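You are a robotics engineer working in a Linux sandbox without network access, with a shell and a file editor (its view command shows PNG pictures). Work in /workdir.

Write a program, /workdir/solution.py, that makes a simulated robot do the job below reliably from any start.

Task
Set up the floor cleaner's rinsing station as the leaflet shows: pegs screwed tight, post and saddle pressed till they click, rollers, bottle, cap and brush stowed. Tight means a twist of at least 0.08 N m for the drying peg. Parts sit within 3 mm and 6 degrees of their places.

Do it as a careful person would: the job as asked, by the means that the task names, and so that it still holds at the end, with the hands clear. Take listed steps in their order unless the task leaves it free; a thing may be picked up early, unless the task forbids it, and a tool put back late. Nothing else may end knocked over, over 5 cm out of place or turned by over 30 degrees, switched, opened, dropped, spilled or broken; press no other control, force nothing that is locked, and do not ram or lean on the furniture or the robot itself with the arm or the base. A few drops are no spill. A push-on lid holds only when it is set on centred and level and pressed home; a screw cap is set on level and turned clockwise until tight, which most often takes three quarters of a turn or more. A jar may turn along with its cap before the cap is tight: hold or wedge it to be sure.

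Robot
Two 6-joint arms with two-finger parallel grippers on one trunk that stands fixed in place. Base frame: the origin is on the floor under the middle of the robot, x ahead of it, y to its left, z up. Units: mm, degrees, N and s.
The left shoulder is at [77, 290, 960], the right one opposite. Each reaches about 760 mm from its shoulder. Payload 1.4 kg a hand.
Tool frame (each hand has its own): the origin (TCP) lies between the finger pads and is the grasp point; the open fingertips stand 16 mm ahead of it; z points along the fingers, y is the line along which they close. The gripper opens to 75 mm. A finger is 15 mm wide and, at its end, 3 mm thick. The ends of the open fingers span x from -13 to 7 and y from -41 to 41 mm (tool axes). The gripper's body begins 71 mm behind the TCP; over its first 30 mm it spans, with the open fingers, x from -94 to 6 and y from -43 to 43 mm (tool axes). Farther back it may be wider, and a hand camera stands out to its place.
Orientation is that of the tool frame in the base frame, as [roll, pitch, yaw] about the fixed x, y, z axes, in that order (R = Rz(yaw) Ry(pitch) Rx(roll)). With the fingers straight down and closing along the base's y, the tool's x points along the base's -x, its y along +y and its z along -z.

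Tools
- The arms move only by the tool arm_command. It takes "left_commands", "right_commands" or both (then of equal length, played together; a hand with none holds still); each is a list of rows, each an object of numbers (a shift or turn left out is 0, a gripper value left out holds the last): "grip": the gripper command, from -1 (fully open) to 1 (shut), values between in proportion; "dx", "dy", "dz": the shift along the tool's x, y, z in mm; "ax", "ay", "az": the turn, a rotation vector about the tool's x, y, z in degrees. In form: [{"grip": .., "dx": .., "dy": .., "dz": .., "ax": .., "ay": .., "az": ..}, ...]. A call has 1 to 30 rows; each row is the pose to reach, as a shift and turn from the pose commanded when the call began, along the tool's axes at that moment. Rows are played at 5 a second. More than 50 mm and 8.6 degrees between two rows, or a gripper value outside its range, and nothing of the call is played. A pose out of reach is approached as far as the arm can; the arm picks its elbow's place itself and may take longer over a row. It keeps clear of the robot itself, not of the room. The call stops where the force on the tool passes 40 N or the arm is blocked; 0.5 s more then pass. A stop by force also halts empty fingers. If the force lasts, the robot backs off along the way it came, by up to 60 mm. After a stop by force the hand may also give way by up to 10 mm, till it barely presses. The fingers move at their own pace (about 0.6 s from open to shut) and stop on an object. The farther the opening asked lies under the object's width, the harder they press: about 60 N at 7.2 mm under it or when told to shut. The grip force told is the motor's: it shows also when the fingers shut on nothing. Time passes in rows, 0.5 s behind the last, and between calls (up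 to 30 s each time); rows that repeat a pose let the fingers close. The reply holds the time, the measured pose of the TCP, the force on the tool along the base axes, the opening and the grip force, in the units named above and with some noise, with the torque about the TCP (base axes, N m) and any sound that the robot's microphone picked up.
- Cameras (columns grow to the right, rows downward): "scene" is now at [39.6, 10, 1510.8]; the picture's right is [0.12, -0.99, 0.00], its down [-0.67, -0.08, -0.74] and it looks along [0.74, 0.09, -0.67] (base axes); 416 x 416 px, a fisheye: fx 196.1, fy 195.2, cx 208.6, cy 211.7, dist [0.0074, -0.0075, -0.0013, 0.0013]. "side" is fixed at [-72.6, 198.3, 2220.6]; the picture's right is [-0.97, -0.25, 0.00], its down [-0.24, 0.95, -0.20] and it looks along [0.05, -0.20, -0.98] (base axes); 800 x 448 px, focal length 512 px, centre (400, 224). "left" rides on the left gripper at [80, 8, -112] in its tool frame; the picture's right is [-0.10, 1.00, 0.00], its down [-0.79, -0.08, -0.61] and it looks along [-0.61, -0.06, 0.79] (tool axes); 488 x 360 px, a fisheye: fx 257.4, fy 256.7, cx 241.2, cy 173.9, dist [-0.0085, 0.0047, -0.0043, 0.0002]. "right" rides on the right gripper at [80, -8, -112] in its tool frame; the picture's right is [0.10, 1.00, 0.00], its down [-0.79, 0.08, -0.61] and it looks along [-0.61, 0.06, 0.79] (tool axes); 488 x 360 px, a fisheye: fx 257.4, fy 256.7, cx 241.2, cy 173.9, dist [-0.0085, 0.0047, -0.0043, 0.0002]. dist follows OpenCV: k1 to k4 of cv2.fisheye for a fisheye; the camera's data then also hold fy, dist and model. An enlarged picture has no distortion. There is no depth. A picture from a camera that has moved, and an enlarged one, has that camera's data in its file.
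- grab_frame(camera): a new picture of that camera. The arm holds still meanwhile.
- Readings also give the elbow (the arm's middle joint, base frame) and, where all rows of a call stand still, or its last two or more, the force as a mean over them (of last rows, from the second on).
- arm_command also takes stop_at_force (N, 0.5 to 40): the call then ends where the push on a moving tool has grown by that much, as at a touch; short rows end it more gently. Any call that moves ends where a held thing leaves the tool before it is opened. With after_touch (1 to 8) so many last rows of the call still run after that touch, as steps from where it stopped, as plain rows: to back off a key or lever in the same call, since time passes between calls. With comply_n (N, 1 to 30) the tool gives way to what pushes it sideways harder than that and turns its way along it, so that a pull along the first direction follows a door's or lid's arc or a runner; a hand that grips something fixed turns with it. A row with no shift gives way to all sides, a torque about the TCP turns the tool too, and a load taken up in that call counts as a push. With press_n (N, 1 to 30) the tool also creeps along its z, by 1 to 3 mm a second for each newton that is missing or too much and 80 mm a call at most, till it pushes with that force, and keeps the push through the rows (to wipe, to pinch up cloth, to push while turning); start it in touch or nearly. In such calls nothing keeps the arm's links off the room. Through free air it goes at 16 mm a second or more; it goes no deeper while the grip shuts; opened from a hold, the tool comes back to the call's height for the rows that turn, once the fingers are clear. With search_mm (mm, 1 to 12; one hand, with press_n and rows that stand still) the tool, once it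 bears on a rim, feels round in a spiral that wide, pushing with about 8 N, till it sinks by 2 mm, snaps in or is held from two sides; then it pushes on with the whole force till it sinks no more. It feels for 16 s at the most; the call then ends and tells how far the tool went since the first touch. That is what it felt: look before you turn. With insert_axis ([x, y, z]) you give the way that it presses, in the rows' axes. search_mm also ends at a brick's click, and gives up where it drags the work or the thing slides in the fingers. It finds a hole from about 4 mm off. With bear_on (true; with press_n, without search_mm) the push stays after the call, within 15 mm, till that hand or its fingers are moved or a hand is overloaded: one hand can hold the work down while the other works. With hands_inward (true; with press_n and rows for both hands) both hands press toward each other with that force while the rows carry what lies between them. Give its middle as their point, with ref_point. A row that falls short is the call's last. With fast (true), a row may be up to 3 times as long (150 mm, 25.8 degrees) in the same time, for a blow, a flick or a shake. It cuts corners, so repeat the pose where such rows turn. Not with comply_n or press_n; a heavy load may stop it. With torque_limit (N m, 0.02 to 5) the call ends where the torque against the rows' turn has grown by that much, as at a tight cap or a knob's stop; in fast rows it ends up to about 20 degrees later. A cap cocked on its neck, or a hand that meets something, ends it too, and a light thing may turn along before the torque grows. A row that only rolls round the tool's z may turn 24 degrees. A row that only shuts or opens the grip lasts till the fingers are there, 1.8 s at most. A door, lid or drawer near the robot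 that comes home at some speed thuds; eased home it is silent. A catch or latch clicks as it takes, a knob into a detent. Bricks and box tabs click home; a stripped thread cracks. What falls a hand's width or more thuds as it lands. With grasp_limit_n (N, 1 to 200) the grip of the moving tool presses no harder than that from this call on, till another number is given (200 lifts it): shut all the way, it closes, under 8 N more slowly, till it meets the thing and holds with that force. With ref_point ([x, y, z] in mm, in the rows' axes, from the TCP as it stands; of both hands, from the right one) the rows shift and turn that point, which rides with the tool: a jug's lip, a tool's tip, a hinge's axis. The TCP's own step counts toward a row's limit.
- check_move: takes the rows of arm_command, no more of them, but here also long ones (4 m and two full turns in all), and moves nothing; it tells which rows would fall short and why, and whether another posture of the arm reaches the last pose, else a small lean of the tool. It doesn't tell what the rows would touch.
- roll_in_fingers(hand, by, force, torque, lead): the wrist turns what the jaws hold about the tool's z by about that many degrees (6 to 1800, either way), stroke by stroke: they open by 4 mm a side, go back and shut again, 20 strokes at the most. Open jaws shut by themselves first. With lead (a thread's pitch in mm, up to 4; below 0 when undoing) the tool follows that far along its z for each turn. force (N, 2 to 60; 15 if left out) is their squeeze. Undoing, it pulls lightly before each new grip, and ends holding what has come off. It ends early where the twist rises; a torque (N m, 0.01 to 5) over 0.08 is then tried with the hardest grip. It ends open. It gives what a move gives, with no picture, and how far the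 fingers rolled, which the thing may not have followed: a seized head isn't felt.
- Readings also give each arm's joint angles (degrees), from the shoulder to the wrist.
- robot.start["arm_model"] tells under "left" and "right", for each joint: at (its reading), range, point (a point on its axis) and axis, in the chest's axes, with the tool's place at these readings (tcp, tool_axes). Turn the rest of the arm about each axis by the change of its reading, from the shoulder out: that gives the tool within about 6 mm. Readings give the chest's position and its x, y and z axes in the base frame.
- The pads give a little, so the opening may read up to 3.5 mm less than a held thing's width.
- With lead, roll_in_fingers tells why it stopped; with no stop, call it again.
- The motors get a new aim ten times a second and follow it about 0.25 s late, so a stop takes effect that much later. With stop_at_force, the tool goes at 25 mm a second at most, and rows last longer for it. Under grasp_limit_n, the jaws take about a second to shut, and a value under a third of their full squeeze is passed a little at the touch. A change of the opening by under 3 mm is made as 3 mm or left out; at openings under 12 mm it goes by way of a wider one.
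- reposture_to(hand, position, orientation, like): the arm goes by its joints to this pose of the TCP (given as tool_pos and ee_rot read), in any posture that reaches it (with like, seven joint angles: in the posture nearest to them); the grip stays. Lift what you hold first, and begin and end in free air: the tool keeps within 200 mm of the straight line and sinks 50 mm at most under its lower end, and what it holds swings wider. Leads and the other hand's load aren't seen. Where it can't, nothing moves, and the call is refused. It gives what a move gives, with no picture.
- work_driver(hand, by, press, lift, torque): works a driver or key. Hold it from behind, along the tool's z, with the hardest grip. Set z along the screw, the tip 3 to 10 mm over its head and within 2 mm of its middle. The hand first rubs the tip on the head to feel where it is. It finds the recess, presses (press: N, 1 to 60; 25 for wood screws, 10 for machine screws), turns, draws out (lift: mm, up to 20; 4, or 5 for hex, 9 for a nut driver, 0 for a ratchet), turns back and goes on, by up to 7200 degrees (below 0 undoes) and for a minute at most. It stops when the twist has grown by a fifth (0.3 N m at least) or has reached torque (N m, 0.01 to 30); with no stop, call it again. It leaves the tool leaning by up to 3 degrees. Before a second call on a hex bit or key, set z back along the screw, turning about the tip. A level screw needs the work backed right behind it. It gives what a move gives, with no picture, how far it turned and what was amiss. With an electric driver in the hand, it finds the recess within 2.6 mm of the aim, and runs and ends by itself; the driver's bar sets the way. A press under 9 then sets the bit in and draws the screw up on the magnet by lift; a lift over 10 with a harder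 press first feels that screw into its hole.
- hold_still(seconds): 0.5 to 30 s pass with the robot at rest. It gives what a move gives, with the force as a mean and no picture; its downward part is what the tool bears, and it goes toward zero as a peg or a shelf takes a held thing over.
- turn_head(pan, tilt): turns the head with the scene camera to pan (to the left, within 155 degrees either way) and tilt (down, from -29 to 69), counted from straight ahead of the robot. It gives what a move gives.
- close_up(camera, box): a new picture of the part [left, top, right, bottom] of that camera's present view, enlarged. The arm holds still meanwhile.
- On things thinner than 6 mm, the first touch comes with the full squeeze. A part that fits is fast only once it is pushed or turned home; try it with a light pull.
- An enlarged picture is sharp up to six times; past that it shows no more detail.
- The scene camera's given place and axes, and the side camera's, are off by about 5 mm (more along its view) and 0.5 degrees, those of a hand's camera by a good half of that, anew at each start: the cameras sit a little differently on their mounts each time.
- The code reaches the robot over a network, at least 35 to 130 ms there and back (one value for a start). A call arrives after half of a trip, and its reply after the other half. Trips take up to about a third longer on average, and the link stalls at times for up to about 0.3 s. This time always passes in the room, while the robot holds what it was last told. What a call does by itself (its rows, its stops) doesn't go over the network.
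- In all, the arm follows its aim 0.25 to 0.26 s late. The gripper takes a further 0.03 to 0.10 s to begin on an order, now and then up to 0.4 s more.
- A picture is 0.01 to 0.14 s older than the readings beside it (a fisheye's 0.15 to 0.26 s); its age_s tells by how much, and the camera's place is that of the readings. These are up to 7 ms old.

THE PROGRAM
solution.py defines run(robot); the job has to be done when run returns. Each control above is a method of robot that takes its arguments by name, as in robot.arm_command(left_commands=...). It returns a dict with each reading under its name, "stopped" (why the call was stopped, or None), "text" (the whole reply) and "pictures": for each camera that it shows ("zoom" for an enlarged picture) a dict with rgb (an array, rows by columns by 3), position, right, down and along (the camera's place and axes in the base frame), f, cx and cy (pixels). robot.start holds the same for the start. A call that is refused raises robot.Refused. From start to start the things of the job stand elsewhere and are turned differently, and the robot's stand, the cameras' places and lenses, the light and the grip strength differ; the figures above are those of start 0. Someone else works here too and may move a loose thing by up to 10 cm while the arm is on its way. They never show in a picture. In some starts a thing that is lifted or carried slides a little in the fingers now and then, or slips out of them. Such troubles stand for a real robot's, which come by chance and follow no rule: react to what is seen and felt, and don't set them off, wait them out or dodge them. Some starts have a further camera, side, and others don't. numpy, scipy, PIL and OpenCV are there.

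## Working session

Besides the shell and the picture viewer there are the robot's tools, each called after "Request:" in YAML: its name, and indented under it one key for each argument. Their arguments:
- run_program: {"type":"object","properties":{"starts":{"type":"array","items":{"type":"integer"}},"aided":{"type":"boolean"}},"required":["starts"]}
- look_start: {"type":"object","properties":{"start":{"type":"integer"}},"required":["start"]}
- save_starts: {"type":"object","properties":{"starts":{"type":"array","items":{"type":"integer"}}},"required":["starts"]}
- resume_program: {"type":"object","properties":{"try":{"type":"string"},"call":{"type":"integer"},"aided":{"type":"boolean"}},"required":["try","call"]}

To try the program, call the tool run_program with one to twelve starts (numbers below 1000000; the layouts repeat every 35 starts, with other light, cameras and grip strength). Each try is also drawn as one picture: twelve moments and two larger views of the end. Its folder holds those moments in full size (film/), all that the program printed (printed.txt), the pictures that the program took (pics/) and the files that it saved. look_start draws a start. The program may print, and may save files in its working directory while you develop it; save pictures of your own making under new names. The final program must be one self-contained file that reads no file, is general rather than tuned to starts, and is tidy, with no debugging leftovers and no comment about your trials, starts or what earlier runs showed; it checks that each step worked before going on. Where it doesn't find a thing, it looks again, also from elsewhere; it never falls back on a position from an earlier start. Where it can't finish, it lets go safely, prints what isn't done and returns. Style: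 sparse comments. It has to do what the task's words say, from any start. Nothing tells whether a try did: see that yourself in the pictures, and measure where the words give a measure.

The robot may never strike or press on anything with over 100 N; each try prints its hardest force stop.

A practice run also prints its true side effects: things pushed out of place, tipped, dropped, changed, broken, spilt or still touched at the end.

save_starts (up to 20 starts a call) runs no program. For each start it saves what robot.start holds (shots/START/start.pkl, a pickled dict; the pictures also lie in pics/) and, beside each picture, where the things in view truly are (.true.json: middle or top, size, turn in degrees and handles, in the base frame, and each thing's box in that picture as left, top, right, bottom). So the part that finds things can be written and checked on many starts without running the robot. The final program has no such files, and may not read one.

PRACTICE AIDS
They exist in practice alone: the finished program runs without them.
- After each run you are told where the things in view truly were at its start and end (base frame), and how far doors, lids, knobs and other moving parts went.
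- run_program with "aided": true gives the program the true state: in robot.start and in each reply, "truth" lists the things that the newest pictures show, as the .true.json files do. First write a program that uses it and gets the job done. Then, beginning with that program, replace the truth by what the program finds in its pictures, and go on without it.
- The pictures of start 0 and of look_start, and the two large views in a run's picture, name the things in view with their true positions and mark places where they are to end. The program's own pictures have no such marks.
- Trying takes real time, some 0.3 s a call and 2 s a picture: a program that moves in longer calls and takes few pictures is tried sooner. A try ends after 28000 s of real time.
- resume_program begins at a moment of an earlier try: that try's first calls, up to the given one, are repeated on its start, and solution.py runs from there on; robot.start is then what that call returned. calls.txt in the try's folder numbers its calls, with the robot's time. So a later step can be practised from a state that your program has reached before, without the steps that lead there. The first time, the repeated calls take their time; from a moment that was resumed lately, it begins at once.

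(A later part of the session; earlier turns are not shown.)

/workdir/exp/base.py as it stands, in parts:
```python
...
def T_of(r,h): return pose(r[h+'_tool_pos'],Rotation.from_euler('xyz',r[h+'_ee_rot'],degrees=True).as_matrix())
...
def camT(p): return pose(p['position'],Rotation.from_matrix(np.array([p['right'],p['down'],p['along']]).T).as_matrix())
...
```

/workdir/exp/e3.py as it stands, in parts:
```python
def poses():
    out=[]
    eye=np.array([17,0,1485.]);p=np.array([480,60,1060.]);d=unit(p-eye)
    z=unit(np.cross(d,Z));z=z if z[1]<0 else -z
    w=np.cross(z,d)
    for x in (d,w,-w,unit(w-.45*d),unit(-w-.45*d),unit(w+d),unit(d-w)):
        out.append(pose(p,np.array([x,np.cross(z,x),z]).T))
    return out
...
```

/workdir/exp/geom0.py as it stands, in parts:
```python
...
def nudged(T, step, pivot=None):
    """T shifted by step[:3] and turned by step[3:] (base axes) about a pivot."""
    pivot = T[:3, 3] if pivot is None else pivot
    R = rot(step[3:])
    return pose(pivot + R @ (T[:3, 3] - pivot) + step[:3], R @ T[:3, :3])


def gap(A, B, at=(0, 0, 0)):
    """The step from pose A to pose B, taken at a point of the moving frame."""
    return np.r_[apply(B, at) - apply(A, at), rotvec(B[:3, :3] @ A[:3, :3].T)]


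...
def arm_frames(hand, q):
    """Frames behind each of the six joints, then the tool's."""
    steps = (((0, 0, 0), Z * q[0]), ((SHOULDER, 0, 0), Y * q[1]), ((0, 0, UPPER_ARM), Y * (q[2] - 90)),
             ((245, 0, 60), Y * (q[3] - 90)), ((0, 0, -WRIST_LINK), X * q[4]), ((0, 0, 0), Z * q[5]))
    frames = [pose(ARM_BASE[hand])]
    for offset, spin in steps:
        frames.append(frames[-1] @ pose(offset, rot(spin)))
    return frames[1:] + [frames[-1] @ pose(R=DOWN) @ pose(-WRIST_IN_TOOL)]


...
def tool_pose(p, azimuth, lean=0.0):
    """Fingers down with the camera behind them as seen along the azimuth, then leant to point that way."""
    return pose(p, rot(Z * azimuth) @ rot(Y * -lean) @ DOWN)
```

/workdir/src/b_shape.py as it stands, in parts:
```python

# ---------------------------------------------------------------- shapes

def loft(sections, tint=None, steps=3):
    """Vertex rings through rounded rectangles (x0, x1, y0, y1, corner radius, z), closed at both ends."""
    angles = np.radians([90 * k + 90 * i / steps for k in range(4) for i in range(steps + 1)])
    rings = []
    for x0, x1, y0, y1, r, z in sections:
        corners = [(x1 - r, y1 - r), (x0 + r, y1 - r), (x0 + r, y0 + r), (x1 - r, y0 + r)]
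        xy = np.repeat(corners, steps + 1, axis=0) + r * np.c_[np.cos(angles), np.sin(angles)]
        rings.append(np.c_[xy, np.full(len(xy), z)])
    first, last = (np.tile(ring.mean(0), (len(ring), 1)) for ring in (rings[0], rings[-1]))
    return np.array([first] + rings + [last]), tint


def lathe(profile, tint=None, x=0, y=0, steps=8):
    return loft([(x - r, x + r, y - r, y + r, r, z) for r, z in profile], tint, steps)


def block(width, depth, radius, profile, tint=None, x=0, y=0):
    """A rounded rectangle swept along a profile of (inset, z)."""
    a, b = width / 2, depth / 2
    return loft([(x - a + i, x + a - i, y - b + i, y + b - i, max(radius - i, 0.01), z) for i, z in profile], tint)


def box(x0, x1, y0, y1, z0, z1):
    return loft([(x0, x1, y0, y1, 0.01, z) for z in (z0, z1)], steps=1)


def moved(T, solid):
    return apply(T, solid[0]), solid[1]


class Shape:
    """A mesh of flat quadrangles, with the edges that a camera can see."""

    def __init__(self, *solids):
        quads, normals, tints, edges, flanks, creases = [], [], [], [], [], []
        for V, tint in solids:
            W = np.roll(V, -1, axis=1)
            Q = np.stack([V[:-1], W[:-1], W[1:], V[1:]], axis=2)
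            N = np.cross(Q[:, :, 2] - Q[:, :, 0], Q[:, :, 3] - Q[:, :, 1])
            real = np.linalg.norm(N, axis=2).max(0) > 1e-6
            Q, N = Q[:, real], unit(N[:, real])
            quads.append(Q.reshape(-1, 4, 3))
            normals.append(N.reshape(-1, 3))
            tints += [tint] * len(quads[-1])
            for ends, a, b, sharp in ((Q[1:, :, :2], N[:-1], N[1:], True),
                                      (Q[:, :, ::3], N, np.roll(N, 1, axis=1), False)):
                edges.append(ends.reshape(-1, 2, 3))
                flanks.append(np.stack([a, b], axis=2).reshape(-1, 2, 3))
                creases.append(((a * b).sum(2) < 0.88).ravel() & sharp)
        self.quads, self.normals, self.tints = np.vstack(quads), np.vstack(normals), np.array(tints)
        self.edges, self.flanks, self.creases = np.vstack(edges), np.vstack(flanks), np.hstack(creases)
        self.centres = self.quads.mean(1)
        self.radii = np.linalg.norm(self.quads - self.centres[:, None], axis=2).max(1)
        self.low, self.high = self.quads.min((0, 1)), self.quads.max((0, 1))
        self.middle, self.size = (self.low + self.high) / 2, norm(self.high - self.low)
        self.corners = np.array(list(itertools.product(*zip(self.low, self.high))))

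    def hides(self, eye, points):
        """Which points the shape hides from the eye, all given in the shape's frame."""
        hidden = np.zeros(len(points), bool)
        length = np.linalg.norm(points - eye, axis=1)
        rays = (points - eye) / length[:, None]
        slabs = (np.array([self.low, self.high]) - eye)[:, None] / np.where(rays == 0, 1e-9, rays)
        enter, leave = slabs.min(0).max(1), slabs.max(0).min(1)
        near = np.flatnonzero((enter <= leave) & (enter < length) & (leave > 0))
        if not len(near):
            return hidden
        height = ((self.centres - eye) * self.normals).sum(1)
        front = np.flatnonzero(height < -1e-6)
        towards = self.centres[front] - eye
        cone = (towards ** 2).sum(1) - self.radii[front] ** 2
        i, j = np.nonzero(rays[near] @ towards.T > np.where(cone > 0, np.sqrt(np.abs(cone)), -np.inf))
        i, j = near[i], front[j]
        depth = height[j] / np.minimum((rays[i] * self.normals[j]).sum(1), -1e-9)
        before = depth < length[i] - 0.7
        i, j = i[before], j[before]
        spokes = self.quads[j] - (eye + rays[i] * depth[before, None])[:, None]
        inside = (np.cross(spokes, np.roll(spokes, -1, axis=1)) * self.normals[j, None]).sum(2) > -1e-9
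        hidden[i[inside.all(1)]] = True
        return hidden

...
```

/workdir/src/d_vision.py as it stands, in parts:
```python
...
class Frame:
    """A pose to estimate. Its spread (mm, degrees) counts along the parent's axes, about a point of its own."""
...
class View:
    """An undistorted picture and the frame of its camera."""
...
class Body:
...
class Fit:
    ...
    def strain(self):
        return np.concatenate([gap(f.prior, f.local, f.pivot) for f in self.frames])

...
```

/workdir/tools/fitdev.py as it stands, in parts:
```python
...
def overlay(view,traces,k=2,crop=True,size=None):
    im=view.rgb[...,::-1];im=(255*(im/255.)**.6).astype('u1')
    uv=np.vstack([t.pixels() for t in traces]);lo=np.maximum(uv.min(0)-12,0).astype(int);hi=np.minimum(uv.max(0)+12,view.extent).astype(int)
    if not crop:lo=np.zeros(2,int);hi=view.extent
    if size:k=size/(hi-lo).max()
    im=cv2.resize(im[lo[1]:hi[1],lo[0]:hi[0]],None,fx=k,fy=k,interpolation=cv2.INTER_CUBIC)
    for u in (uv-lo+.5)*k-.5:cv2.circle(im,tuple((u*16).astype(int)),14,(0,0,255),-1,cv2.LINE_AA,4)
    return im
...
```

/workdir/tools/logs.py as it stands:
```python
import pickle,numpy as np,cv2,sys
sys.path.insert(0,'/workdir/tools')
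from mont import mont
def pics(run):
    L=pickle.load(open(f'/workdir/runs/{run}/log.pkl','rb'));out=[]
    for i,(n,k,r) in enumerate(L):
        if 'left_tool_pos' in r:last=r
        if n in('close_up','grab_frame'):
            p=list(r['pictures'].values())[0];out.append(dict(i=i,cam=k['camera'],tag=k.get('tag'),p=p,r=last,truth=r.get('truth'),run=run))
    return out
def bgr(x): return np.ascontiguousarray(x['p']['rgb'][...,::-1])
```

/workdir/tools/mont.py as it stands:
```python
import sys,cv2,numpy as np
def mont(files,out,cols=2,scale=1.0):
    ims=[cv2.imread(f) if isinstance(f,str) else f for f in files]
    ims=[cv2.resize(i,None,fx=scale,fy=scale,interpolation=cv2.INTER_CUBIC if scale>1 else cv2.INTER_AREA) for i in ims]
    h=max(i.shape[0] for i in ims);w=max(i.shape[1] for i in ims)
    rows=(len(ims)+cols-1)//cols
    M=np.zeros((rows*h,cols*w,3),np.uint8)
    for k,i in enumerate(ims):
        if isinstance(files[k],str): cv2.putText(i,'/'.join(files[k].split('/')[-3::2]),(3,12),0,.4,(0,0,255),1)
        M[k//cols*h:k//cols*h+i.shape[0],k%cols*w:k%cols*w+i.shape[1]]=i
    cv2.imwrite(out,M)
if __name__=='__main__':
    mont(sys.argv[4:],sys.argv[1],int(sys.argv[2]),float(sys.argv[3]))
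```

```bash
cd /workdir; cat > /tmp/a.py <<'E'
import sys;sys.path.insert(0,'/workdir/tools')
from logs import *
ims=[]
for s in (0,12):
    P=pics(f'004_start{s}')
    ims+=[(255*(bgr(x)/255)**.7).astype('u1') for x in P if x['tag'] in('fingers','tips')][:2]+[bgr(x) for x in P if x['tag']=='cal'][:1]
mont(ims,'/workdir/v/a.png',3,1)
for x in P[:8]:print(x['tag'],{k:v for k,v in x['p'].items() if k!='rgb'})
E
python3 /tmp/a.py; cat exp/e2.py | head -40
```

```text
fingers {'position': array([ 129. ,  420.7, 1066.1]), 'right': array([-0.9033,  0.4251,  0.0576]), 'down': array([0.1774, 0.2477, 0.9525]), 'along': array([ 0.3906,  0.8706, -0.2992]), 'f': 250.3, 'cx': 235.7, 'cy': 178.5, 'age_s': 0.2}
tips {'position': array([ 129. ,  420.7, 1066.1]), 'right': array([-0.9033,  0.4251,  0.0576]), 'down': array([0.1774, 0.2477, 0.9525]), 'along': array([ 0.3906,  0.8706, -0.2992]), 'f': 659.6, 'cx': 232.5, 'cy': 254.6, 'age_s': 0.213}
fingers {'position': array([ 128.6, -421.3, 1066.3]), 'right': array([ 0.908 ,  0.4154, -0.0542]), 'down': array([ 0.1724, -0.2525,  0.9521]), 'along': array([ 0.3818, -0.8739, -0.3009]), 'f': 250.3, 'cx': 235.7, 'cy': 178.5, 'age_s': 0.224}
tips {'position': array([ 128.6, -421.3, 1066.3]), 'right': array([ 0.908 ,  0.4154, -0.0542]), 'down': array([ 0.1724, -0.2525,  0.9521]), 'along': array([ 0.3818, -0.8739, -0.3009]), 'f': 659.6, 'cx': 232.5, 'cy': 254.6, 'age_s': 0.204}
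whole {'position': array([ 2.2500e+01, -1.0000e-01,  1.4866e+03]), 'right': array([-0.0016, -1.    ,  0.    ]), 'down': array([-0.8654,  0.0014, -0.501 ]), 'along': array([ 5.010e-01, -8.000e-04, -8.654e-01]), 'f': 196.1, 'cx': 208.6, 'cy': 211.7, 'fy': 195.2, 'dist': array([ 0.0074, -0.0075, -0.0013,  0.0013]), 'model': 'fisheye', 'age_s': 0.213}
station foot {'position': array([ 2.2500e+01, -1.0000e-01,  1.4866e+03]), 'right': array([-0.0016, -1.    ,  0.    ]), 'down': array([-0.8654,  0.0014, -0.501 ]), 'along': array([ 5.010e-01, -8.000e-04, -8.654e-01]), 'f': 885.2, 'cx': 80.4, 'cy': 40.8, 'age_s': 0.193}
station foot {'position': array([ 277.6, -334.6, 2222.1]), 'right': array([0.3138, 0.9495, 0.    ]), 'down': array([ 0.921 , -0.3043, -0.2433]), 'along': array([-0.2311,  0.0764, -0.9699]), 'f': 1762.9, 'cx': 113.6, 'cy': -138.6, 'age_s': 0.105}
rinsing trough {'position': array([ 2.2500e+01, -1.0000e-01,  1.4866e+03]), 'right': array([-0.0016, -1.    ,  0.    ]), 'down': array([-0.8654,  0.0014, -0.501 ]), 'along': array([ 5.010e-01, -8.000e-04, -8.654e-01]), 'f': 1056.3, 'cx': 531.9, 'cy': -18.3, 'age_s': 0.197}

def run(robot):
    e=Ex(robot)
    for h in SIDE:
        e.go(h,tool_pose((180,540*SIDE[h],1020),70*SIDE[h],35))
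        e.call('close_up',tag='fingers',camera=h,box=[70,100,420,330])
        e.call('close_up',tag='tips',camera=h,box=[155,125,335,215])
    e.call('turn_head',pan=0,tilt=60)
    e.call('hold_still',seconds=.5)
    r=e.call('grab_frame',tag='whole',camera='scene');e.lens['scene']=r['pictures']['scene']
    tr=r['truth']
    for t in tr:
        if t['name']=='leaflet':continue
        e.zoom('scene',corners(t),t['name'],.02)
        if 'side' in e.lens:e.zoom('side',corners(t),t['name'],.005)
    foot=[t for t in tr if t['name']=='station foot'][0]
    rng=np.random.default_rng(1)
    for h in SIDE:
        n=0
        while n<14:
            az=-40*SIDE[h]+rng.uniform(-90,90);ln=rng.uniform(-20,25)
            T=tool_pose((0,0,0),az,ln)@turn(X*rng.uniform(-20,20));C=T@e.mount[h]
            d=C[:3,:3]@unit([0,-.38,1])
            T[:3,3]=np.array(foot['centre'])-d*rng.uniform(280,380)-C[:3,3]
            if inverse(h,T)[1]<4 or T[2,3]<915 or T[0,3]>500 or T[0,3]<200:continue
            n+=1
            e.go(h,T);e.zoom(h,corners(foot),'cal',.05)
        for t in tr:
            if t['centre'][1]*SIDE[h]>0 and t['name'] not in('leaflet','parts tray','station foot'):
                az=heading(np.array(t['centre'])-ARM_BASE[h])
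                T=tool_pose((0,0,0),az,20);C=T@e.mount[h];d=C[:3,:3]@unit([0,-.3,1])
                for D in range(200,400,10):
                    T[:3,3]=np.array(t['centre'])-d*D-C[:3,3]
                    if T[2,3]>915:break
                if T[0,3]>170 and e.go(h,T): e.zoom(h,corners(t),t['name'],.08)
        e.go(h,tool_pose((180,540*SIDE[h],1020),70*SIDE[h],35))
    e.save()
```

View /workdir/v/a.png

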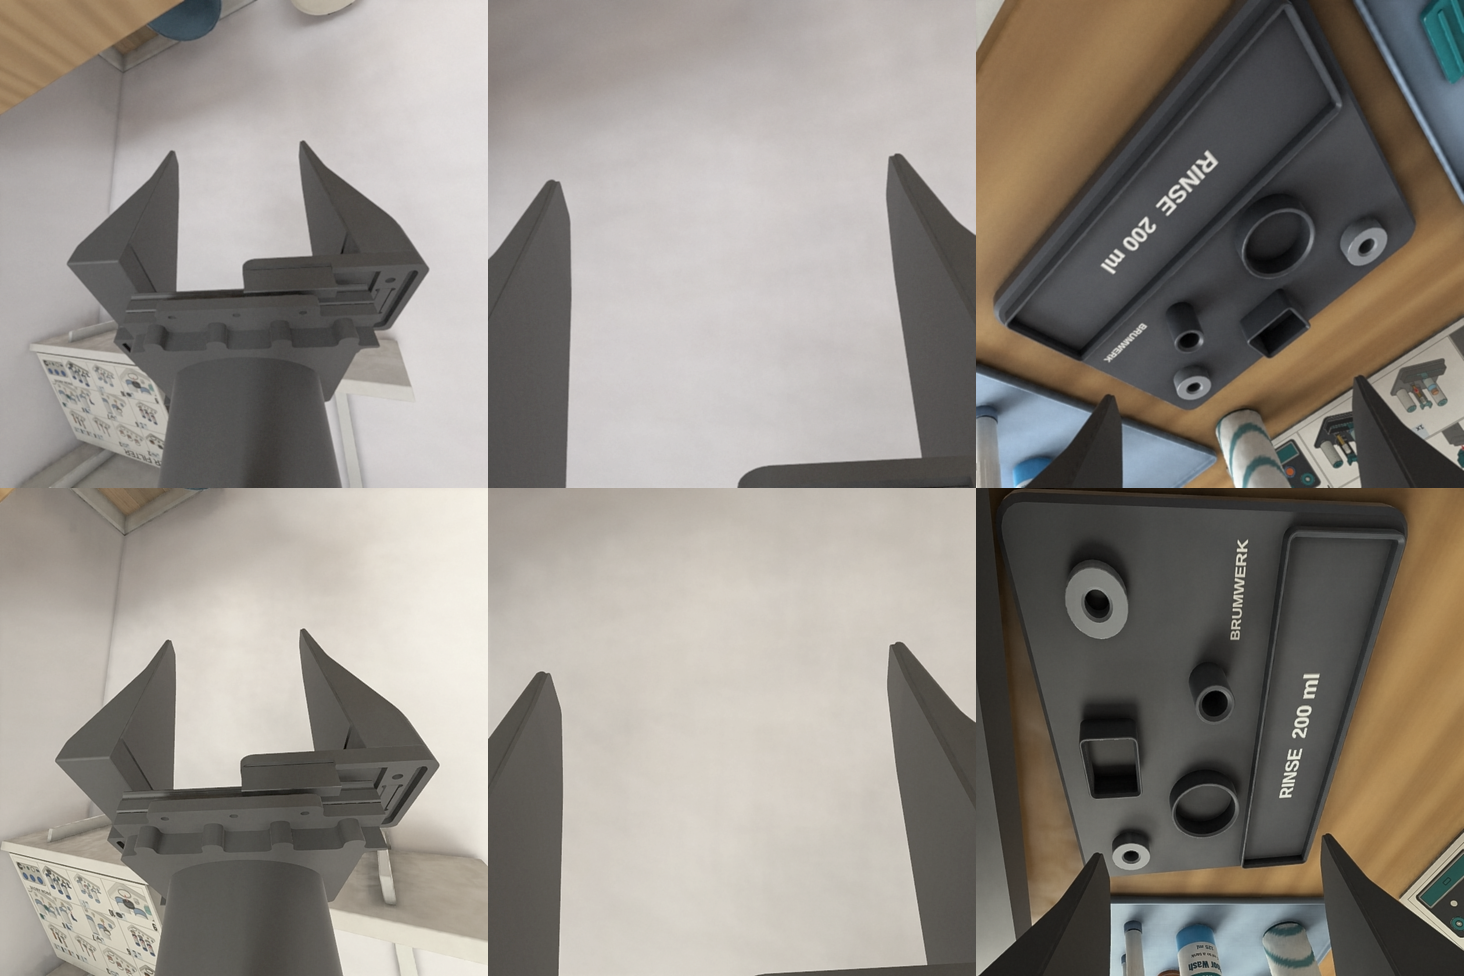

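```bash
cd /workdir; cat > src/a_geom.py <<'E'
"""Sets up the floor cleaner's rinsing station. Lengths are in mm, angles in degrees."""
import itertools
import math

import cv2
import numpy as np
from scipy.spatial.transform import Rotation

X, Y, Z = np.eye(3)


# ---------------------------------------------------------------- geometry

def unit(v):
    v = np.asarray(v, float)
    return v / np.maximum(np.linalg.norm(v, axis=-1, keepdims=True), 1e-12)


def norm(v):
    return float(np.linalg.norm(v))


def rot(degrees):
    return Rotation.from_rotvec(np.array(degrees, float), degrees=True).as_matrix()


def rotvec(R):
    return Rotation.from_matrix(R[:3, :3]).as_rotvec(degrees=True)


def pose(p=(0, 0, 0), R=np.eye(3)):
    T = np.zeros(np.broadcast_shapes(np.shape(p)[:-1], R.shape[:-2]) + (4, 4))
    T[..., :3, 3], T[..., :3, :3], T[..., 3, 3] = p, R[..., :3, :3], 1
    return T


def shift(x=0.0, y=0.0, z=0.0):
    return pose((x, y, z))


def turn(degrees):
    return pose(R=rot(degrees))


def inv(T):
    return np.linalg.inv(T)


def apply(T, points):
    placed = np.atleast_2d(points) @ np.swapaxes(T[..., :3, :3], -1, -2) + T[..., None, :3, 3]
    return placed[..., 0, :] if np.ndim(points) == 1 else placed


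def heading(v):
    return math.degrees(math.atan2(v[1], v[0]))


def angle_between(a, b):
    return math.degrees(math.acos(np.clip(unit(a) @ unit(b), -1, 1)))


def nudged(T, step, pivot=None):
    """T shifted by step[:3] and turned by step[3:] (base axes) about a pivot."""
    pivot = T[:3, 3] if pivot is None else pivot
    R = rot(step[3:])
    return pose(pivot + R @ (T[:3, 3] - pivot) + step[:3], R @ T[:3, :3])


def gap(A, B, at=(0, 0, 0)):
    """The step from pose A to pose B, taken at a point of the moving frame."""
    return np.r_[apply(B, at) - apply(A, at), rotvec(B[:3, :3] @ A[:3, :3].T)]


def line(A, B, mm=10.0, degrees=4.0):
    step = gap(A, B)
    n = int(max(norm(step[:3]) / mm, norm(step[3:]) / degrees)) + 1
    return np.array([nudged(A, step * k / n) for k in range(1, n + 1)])


# ---------------------------------------------------------------- arm kinematics

SIDE = {'left': 1, 'right': -1}
ARM_BASE = {hand: np.array([60.0, 300.0 * side, 960.0]) for hand, side in SIDE.items()}
SHOULDER, UPPER_ARM, WRIST_LINK = 20.0, 264.0, 74.0
FOREARM, FOREARM_BEND = math.hypot(245, 60), math.degrees(math.atan2(60, 245))
WRIST_IN_TOOL = np.array([-44.0, 0.0, -166.3])
DOWN = np.diag([-1.0, 1.0, -1.0])
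JOINT_PLACES = ((0, 0, 0), (SHOULDER, 0, 0), (0, 0, UPPER_ARM), (245, 0, 60), (0, 0, -WRIST_LINK), (0, 0, 0))
JOINT_AXES = np.array([Z, Y, Y, Y, X, Z])
JOINT_ZERO = np.array([0.0, 0, 90, 90, 0, 0])
JOINT_MIN = np.array([-140.0, -88, 2, -88, -88, -118])
JOINT_MAX = np.array([140.0, 118, 175, 88, 88, 118])
JOINT_STIFFNESS = np.array([70.0, 66, 66, 21, 12, 12])  # N m per radian
JOINT_LAG = np.array([0.15, 0.3, 0.21, 0.18, 0.27, 0.22])


def arm_frames(hand, q):
    """Frames behind each of the six joints, then the tool's."""
    frames = [pose(ARM_BASE[hand])]
    for k, (place, axis) in enumerate(zip(JOINT_PLACES, JOINT_AXES)):
        frames.append(frames[-1] @ pose(place, rot((q[..., k, None] - JOINT_ZERO[k]) * axis)))
    return np.array(frames[1:] + [frames[-1] @ pose(R=DOWN) @ pose(-WRIST_IN_TOOL)])


def forward(hand, q):
    return arm_frames(hand, q)[-1]


def inverse(hand, T):
    """Elbow-up joint angles of tool poses. Out of reach, the elbow comes out straight."""
    x, y, z = (apply(T, WRIST_IN_TOOL) - ARM_BASE[hand]).T
    yaw = np.arctan2(y, x)
    rows = np.swapaxes((T[..., :3, :3] @ DOWN).T, 0, 1)
    ahead, aside = np.cos(yaw) * rows[0] + np.sin(yaw) * rows[1], np.cos(yaw) * rows[1] - np.sin(yaw) * rows[0]
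    pitch = np.arctan2(ahead[2], rows[2][2])
    r, h = np.hypot(x, y) - SHOULDER + WRIST_LINK * np.sin(pitch), z + WRIST_LINK * np.cos(pitch)
    bend = np.arccos(np.clip((r * r + h * h - UPPER_ARM ** 2 - FOREARM ** 2) / (2 * UPPER_ARM * FOREARM), -1, 1))
    lift = np.arctan2(r, h) - np.arctan2(FOREARM * np.sin(bend), UPPER_ARM + FOREARM * np.cos(bend))
    elbow = bend + math.radians(FOREARM_BEND)
    return np.degrees([yaw, lift, elbow, pitch + math.pi - lift - elbow,
                       -np.arcsin(np.clip(aside[2], -1, 1)), np.arctan2(aside[0], aside[1])]).T


def tool_pose(p, azimuth, lean=0.0):
    """Fingers down with the camera behind them as seen along the azimuth, then leant to point that way."""
    return pose(p, rot(Z * azimuth) @ rot(Y * -lean) @ DOWN)
E
cat > tools/finger.py <<'E'
import sys;sys.path.insert(0,'/workdir/tools')
from fitdev import *
from scipy.optimize import minimize
def mk(v): return Shape(loft([(x0,x1,0,t,.01,z) for z,x0,x1,t in [(-69,-93,7,27),(-57,-93,7,27),(-44,-60,7,21),(-29,v[0],7,v[1]),(-9,v[2],7,v[3]),(10,v[4],7,v[5]),(16,v[6],v[7],v[8])]],steps=1))
v=np.array([-42,14,-25,6,-9,3,-3,7,2.])
X_=[x for s in(0,3,5,12) for x in pics(f'004_start{s}') if x['tag']=='tips']
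def ev(v,show=False):
    S=mk(v);sup=[];ims=[];st=[]
    for x in X_:
        M=Frame(inv(T_of(x['r'],x['cam']))@camT(x['p']),(2.5,2.5,3.5,.3,.3,.3))
        if 'v' not in x:x['v']=View(x['p'],M)
        V=x['v'];V.frame=M;F=Fit([M])
        pair=Shape(*[moved(pose((0,s*37.5,0),np.diag([1,s,1.])),(loft([(x0,x1,0,t,.01,z) for z,x0,x1,t in [(-44,-60,7,21),(-29,v[0],7,v[1]),(-9,v[2],7,v[3]),(10,v[4],7,v[5]),(16,v[6],v[7],v[8])]],steps=1)[0][:,::s],None)) for s in(1,-1)]);pair.creases[:]=False
        t=F.add(V,Body(pair,Frame(np.eye(4))),least=0);sup.append(t.support);st.append(F.strain())
        if show:print(F.strain(),t.support,np.sqrt(np.diag(F.covariance)));ims.append(overlay(V,[t],size=700))
    if show:mont(ims[:4],'/workdir/v/a.png',2);print(np.mean(st,0),np.std(st,0))
    return -np.mean(sup)+.002*np.sum((np.mean(st,0)/[.7,.7,1.2,.1,.1,.1])**2)
b=ev(v)
for d in(1.5,.7,.3):
  for rep in range(2):
    for k in range(9):
        for s in(d,-d):
            w=v.copy();w[k]+=s;c=ev(w)
            if c<b-1e-3:v,b=w,c;break
print(v,ev(v,True))
E
time python3 tools/finger.py
```

```text
[ 1.21  0.07 -2.47  0.17  0.12 -0.23] 0.819927500964676 [0.48 0.71 0.49 0.19 0.25 0.21]
[-1.55  3.5  -1.95  0.07 -0.08 -0.25] 0.767131142080799 [0.47 0.72 0.48 0.2  0.24 0.21]
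[ 0.16 -1.29  2.91 -0.33  0.06  0.27] 0.8370454375770773 [0.47 0.7  0.48 0.19 0.25 0.21]
[-0.88  0.89 -0.93  0.35 -0.01 -0.24] 0.8141001616021876 [0.48 0.71 0.49 0.19 0.25 0.21]
[ 1.38 -1.76  0.71 -0.02  0.03  0.03] 0.8323469523060838 [0.47 0.71 0.49 0.19 0.25 0.21]
[ 0.65  2.55  5.45 -0.14 -0.03  0.07] 0.7564237076072771 [0.44 0.71 0.5  0.2  0.25 0.22]
[-0.76 -0.99  2.05 -0.14  0.07  0.06] 0.8350208404415634 [0.47 0.7  0.48 0.19 0.25 0.21]
[ 4.03  0.11 -2.92  0.18  0.11 -0.1 ] 0.8295805438792574 [0.47 0.72 0.5  0.19 0.25 0.21]
[ 0.53  0.38  0.36  0.02  0.03 -0.05] [1.64 1.74 2.76 0.21 0.07 0.18]
[-37.3  12.5 -25.7   6.  -12.    3.   -4.5   5.5   2.7] -0.8087990123772972
real	0m22.492s
user	0m20.557s
sys	0m1.857s
```

View /workdir/v/a.png

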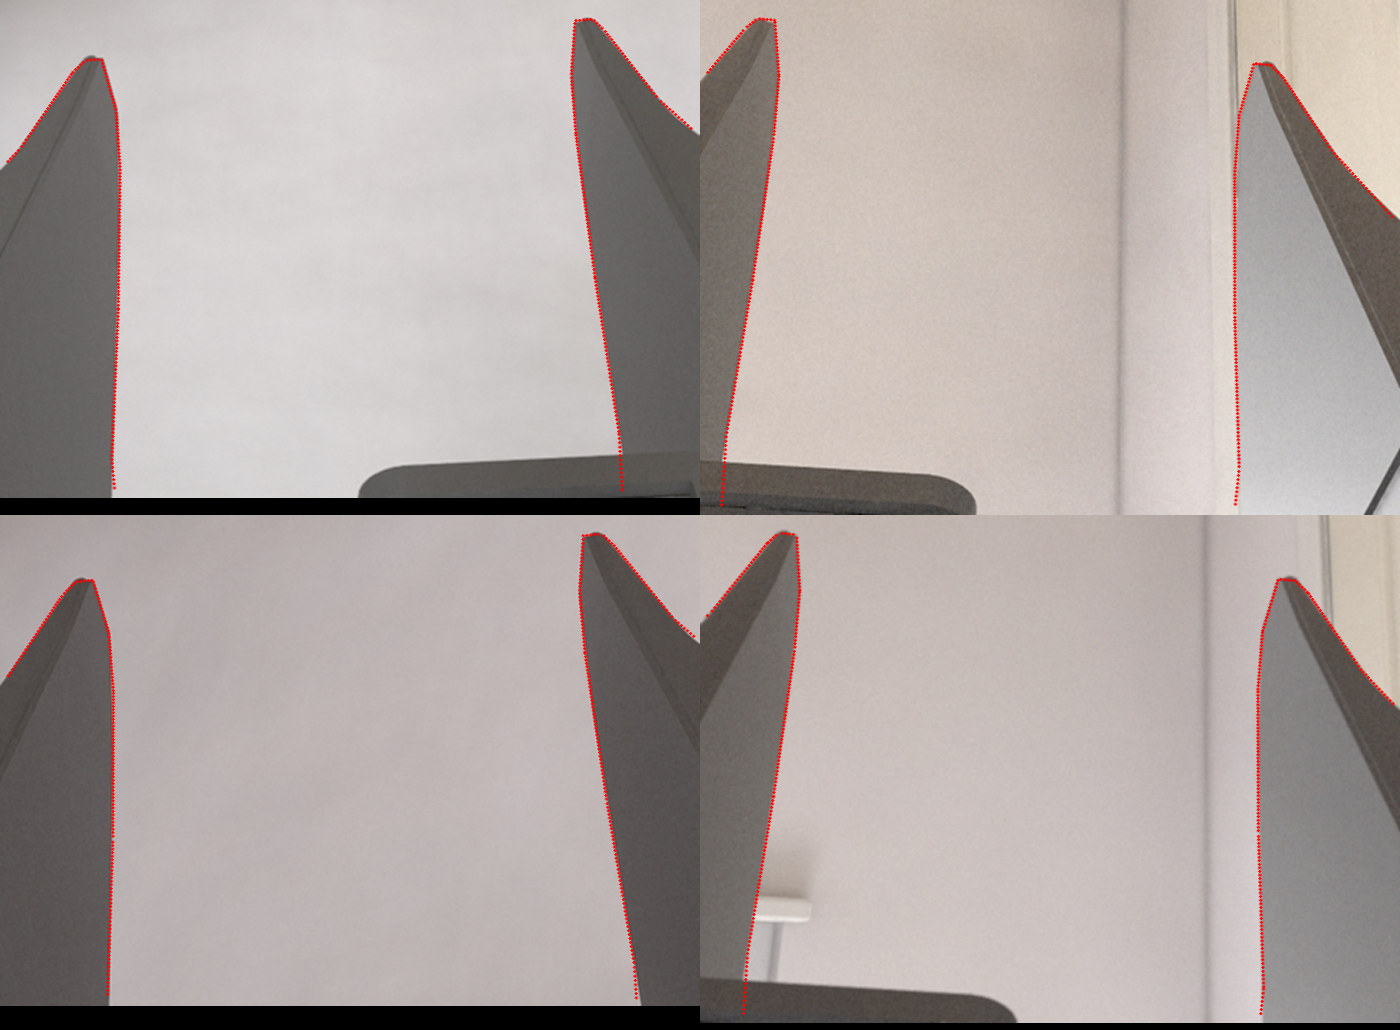

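```bash
cd /workdir; python3 - <<'E'
s=open('src/b_shape.py').read()
tail=s[s.index('    def hides('):]
head='''

# ---------------------------------------------------------------- shapes

class Solid:
    """A skin over rounded rectangles (x0, x1, y0, y1, corner radius, z). The last one may be a cavity's floor."""

    def __init__(self, sections, tint=None, steps=3):
        self.sections, self.tint, self.steps = np.array(sections, float), tint, steps

    def rings(self):
        angles = np.radians([90 * k + 90 * i / self.steps for k in range(4) for i in range(self.steps + 1)])
        rings = []
        for x0, x1, y0, y1, r, z in self.sections:
            corners = [(x1 - r, y1 - r), (x0 + r, y1 - r), (x0 + r, y0 + r), (x1 - r, y0 + r)]
            xy = np.repeat(corners, self.steps + 1, axis=0) + r * np.c_[np.cos(angles), np.sin(angles)]
            rings.append(np.c_[xy, np.full(len(xy), z)])
        first, last = (np.tile(ring.mean(0), (len(ring), 1)) for ring in (rings[0], rings[-1]))
        return np.array([first] + rings + [last])

    def distance(self, points):
        def sideways(x0, x1, y0, y1, r, _):
            d = np.abs(points[:, :2] - ((x0 + x1) / 2, (y0 + y1) / 2)) - ((x1 - x0) / 2 - r, (y1 - y0) / 2 - r)
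            return np.hypot(*np.maximum(d, 0).T) + np.minimum(d.max(1), 0) - r

        s, z = self.sections, points[:, 2]
        a, b = sideways(*s[np.argmax(s[:, 1] - s[:, 0])]), np.maximum(s[:, 5].min() - z, z - s[:, 5].max())
        outside = np.hypot(np.maximum(a, 0), np.maximum(b, 0)) + np.minimum(np.maximum(a, b), 0)
        return np.maximum(outside, np.minimum(-sideways(*s[-1]), z - s[-1, 5]))


def lathe(profile, tint=None, x=0, y=0):
    return Solid([(x - r, x + r, y - r, y + r, r, z) for r, z in profile], tint, 8)


def block(width, depth, radius, profile, tint=None, x=0, y=0):
    """A rounded rectangle swept along a profile of (inset, z)."""
    a, b = width / 2, depth / 2
    return Solid([(x - a + i, x + a - i, y - b + i, y + b - i, max(radius - i, 0.01), z) for i, z in profile], tint)


def box(x0, x1, y0, y1, z0, z1):
    return Solid([(x0, x1, y0, y1, 0.01, z) for z in (z0, z1)], steps=1)


'''
mid=s[s.index('class Shape:'):s.index('    def hides(')]
mid=mid.replace('''        for V, tint in solids:
''','''        for solid in solids:
            V = solid.rings()
''').replace('[tint] *','[solid.tint] *').replace('''        quads, normals, tints, edges''','''        self.solids = solids
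        quads, normals, tints, edges''')
mid+='''    def distance(self, points):
        return np.min([solid.distance(points) for solid in self.solids], axis=0)

    @functools.cache
    def specks(self, count):
        """Points spread over the faces by area, with the numbers of their faces."""
        a, b, c, d = self.quads.transpose(1, 0, 2)
        total = np.cumsum(np.linalg.norm(np.cross(c - a, d - b), axis=1))
        n = np.arange(count) + 0.5
        k = np.searchsorted(total, n * total[-1] / count)
        u, v = (n * 0.7549 % 1)[:, None], (n * 0.5698 % 1)[:, None]
        near, far = (np.linalg.norm(side[k], axis=1, keepdims=True) for side in (b - a, c - d))
        v *= (near + far) / (near + np.sqrt(near ** 2 + v * (far ** 2 - near ** 2)))
        return (1 - v) * (a[k] + u * (b - a)[k]) + v * (d[k] + u * (c - d)[k]), k

    @functools.cached_property
    def outposts(self):
        """A few points far from each other that stand for the whole shape."""
        points = np.vstack([self.quads[:, 0], self.specks(500)[0]])
        chosen, apart = [], np.linalg.norm(points - self.middle, axis=1) * 4
        for _ in range(48):
            chosen.append(points[np.argmax(apart)])
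            apart = np.minimum(apart, np.linalg.norm(points - chosen[-1], axis=1))
        return np.array(chosen)

'''
open('src/b_shape.py','w').write(head+mid+tail)
s=open('src/a_geom.py').read().replace('import itertools','import functools\nimport itertools');open('src/a_geom.py','w').write(s)
E
cat > src/c_parts.py <<'E'


# ---------------------------------------------------------------- the robot's body and the kit

FULL_OPENING = 75.0
FINGER = ((-69, -93, 7, 27), (-55, -93, 7, 27), (-44, -60, 7, 21), (-29, -37.5, 7, 12.5), (-9, -25.7, 7, 6),
          (10, -12, 7, 3), (16, -4.5, 5.5, 2.7))
HAND = Shape(box(-94, 7, -45, 45, -91, -64), lathe([(30, -200), (30, -91)], x=-44))
LINKS = {1: Shape(box(-45, 45, -50, 50, -40, 300)), 2: Shape(box(-30, 280, -42, 42, 0, 95)),
         3: Shape(box(-40, 100, -38, 38, -110, 35)), 6: Shape(box(0, 95, -20, 20, -128, -96))}


def finger_shape(opening):
    w = opening / 2
    shape = Shape(*[Solid([(x0, x1, *sorted((s * w, s * (w + thick))), 0.01, z) for z, x0, x1, thick in FINGER], steps=1)
                    for s in (1, -1)])
    shape.creases[:] = False
    return shape


def arm_balls(hand, opening):
    """Balls (x, y, z, radius) that cover the arm, by the number of the frame that carries them."""
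    rows = ((14, 2, (-4, 4)), (7, 2, (-12, -3, 5)), (-2, 2.5, (-18, -7, 4)), (-12, 4, (-24, -10, 4)),
            (-24, 6, (-30, -14, 2)), (-38, 10, (-42, -22, -1)), (-58, 15, (-80, -55, -30, -5)))
    tool = [(x, s * (opening / 2 + r), z, r) for s in (1, -1) for z, r, xs in rows for x in xs]
    tool += [(x, y, -80, 19) for x in (-80, -56, -32, -7) for y in (-32, 0, 32)]
    tool += [(-44, 0, -118, 34), (-82, 0, -103, 21), (-44, 0, -166, 44), (80, 8 * SIDE[hand], -112, 21),
             (50, 0, -110, 12), (20, 0, -108, 12)]
    return {6: np.array(tool), 3: np.array([(0, 0, 0, 48), (68, 0, -74, 46)]),
            2: np.array([(x, 0, 55, 42) for x in (70, 130, 190)])}


TABLE, TRAY_FLOOR = 740.0, 4.0
UPRIGHT, INVERTED, ON_FACE, ON_EDGE = (turn(v) for v in (Z * 0, X * 180, X * 90, Y * 90))


class Kind:
    """A sort of thing. Grips are (height, azimuth, width); entry is how deep it goes into or over its host."""

    def __init__(self, name, solids, rests=(UPRIGHT,), grips=(), squeeze=30, entry=0, fastening=None):
        self.name, self.shape, self.rests = name, Shape(*solids), rests
        self.grips, self.squeeze, self.entry, self.fastening = grips, squeeze, entry, fastening
        self.round = all(solid.steps == 8 for solid in solids)
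        self.turns = turn(np.arange(0, 360, 20 if self.round else 180)[:, None] * Z)

    def resting(self, rest, yaw, x, y, floor):
        T = turn(Z * yaw) @ rest
        middle = apply(T, self.shape.middle)
        return shift(x - middle[0], y - middle[1], floor - apply(T, self.shape.corners)[:, 2].min()) @ T


TRAY = Kind('tray', [block(280, 330, 6, [(0, 0), (0, 12), (3, 12), (3, TRAY_FLOOR)], 'tray')])
SOCKET = Kind('socket', [lathe([(12, 0), (12, 20)])])
FOOT = Kind('station foot', [
    block(264, 216, 15.4, [(0, 4.4), (0, 15), (3, 18)], 'dark'), box(-40, 40, -40, 40, 0, 4.4),
    *[lathe([(16, 18), (16, 31.9), (8, 32), (6.4, 30.4), (6.4, 18.1)], 'pale', x, 64) for x in (-92, 92)],
    block(47, 37, 5, [(0, 18), (0, 41.7), (1.1, 41.8), (3.2, 39.7), (3.2, 18.1)], 'dark', 0, 68),
    lathe([(26.9, 18), (26.9, 35.9), (25.6, 36), (23.8, 34.2), (23.8, 18.1)], 'dark', -46, 2),
    lathe([(11.8, 18), (11.8, 50), (10.1, 50), (7.9, 47.8), (7.9, 18.1)], 'dark', 46, 2),
    block(246.8, 65, 4.8, [(0, 18), (0, 27.7), (2.7, 25), (2.7, 18.1)], 'dark', 0, -68)])
TROUGH = Kind('rinsing trough', [block(240, 58, 5, [(1.5, 0), (0, 1.5), (0, 42), (2.8, 39.6), (2.8, 4)], 'dark')],
              (UPRIGHT, ON_FACE), [(31, 0, 58)], entry=10)
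PLATE = Kind('scrubbing plate', [
    block(232, 50, 3.2, [(1, 0), (0, 1), (0, 5.8)], 'teal'),
    block(30, 14, 3.5, [(0, 5.8), (0, 49.6), (2.4, 52)], 'teal')],
    (UPRIGHT,), [(42, 0, 14), (42, 90, 30)], entry=38)
PEG = Kind('drying peg', [lathe([(4.5, 0), (6, 1.5), (6, 12), (9, 12), (9, 88.4), (5.5, 92)], 'pale')],
           (UPRIGHT, ON_FACE), [(76, 0, 18)], entry=12, fastening='screw')
POST = Kind('parking post', [
    block(40, 30, 4.5, [(1.8, 0), (0, 1.8), (0, 111.5)], 'dark'),
    block(28, 20, 3.3, [(0, 111.5), (0, 124), (2, 126)], 'dark'),
    *[box(-8, 8, -15.05, 15.05, z - 1.15, z + 1.15) for z in (71, 79, 87)]],
    (UPRIGHT, ON_FACE, ON_EDGE), [(94, 0, 30), (94, 90, 40)], squeeze=60, entry=24, fastening='click')
SADDLE = Kind('parking saddle', [
    block(39.2, 31.2, 7, [(5.7, 14.5), (5.7, 2.3), (3.4, 0), (0, 0), (0, 15)], 'teal'),
    block(56, 31, 4, [(2, 15), (0, 17), (0, 24.7)], 'teal'),
    *[block(10, 31, 3.3, [(0, 24.7), (0, 43), (3, 46)], 'teal', x) for x in (-23, 23)]],
    (UPRIGHT, ON_FACE, ON_EDGE, INVERTED), [(20, 0, 31), (30, 90, 56)], squeeze=60, entry=14.5, fastening='click')
ROLLER = Kind('roller', [
    lathe([(10, 5), (10, 2.5), (12.5, 0), (25.2, 0), (26, 5)], 'teal'),
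    lathe([(26, 5), (28.1, 6.5), (28.1, 132.5), (26, 134), (10, 134), (10, 60)], 'pale'),
    lathe([(26, 60), (26, 134), (25.2, 139), (12.5, 139), (10, 136.5), (10, 61)], 'teal')],
    (UPRIGHT, ON_FACE), [(118, 0, 56)], squeeze=25, entry=80)
BOTTLE = Kind('bottle', [
    lathe([(20, 0), (23, 3), (23, 84.2), (13, 99.6)], 'blue'), lathe([(13, 99.6), (13, 117.5), (11.5, 119)], 'dark')],
    (UPRIGHT, ON_FACE), [(74, 0, 46), (116, 0, 26)], squeeze=25, entry=18)
CAP = Kind('measuring cap', [lathe([(14, 19), (14, 2), (16, 0), (17.5, 0), (17.5, 20.5), (16, 22)], 'orange')],
           (UPRIGHT, ON_FACE, INVERTED), [(15, 0, 35)], squeeze=15, entry=19)
BRUSH = Kind('brush', [lathe([(5, 0), (7, 2), (7, 93.3)], 'yellow'), lathe([(11.7, 93.3), (11.7, 134)], 'pale')],
             (UPRIGHT, ON_FACE), [(115, 0, 23)], squeeze=20, entry=32)

# The leaflet's steps: the part, the step whose part takes it (0 is the foot), and its place on that host.
STEPS = {1: (TROUGH, 0, (0, -68, 18)), 2: (PLATE, 1, (0, 0, 4)), 3: (PEG, 0, (-92, 64, 20)), 4: (PEG, 0, (92, 64, 20)),
         5: (POST, 0, (0, 68, 18)), 6: (SADDLE, 5, (0, 0, 111.5)), 7: (ROLLER, 3, (0, 0, 12)),
         8: (ROLLER, 4, (0, 0, 12)), 9: (BOTTLE, 0, (-46, 2, 18)), 10: (CAP, 9, (0, 0, 100)),
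         11: (BRUSH, 0, (46, 2, 18))}
E
cat > /tmp/a.py <<'E'
import sys;sys.path.insert(0,'/workdir/tools')
from logs import *
ims=[]
for s in (0,5):
    P=pics(f'004_start{s}')
    for tag,cam in (('parts tray','scene'),('small floor wash bottle','right'),('drying peg','right')):
        ims+=[bgr(x) for x in P if x['tag']==tag and x['cam']==cam][:1]
mont(ims,'/workdir/v/a.png',3,1)
E
python3 /tmp/a.py
```

```text
(no output)
```

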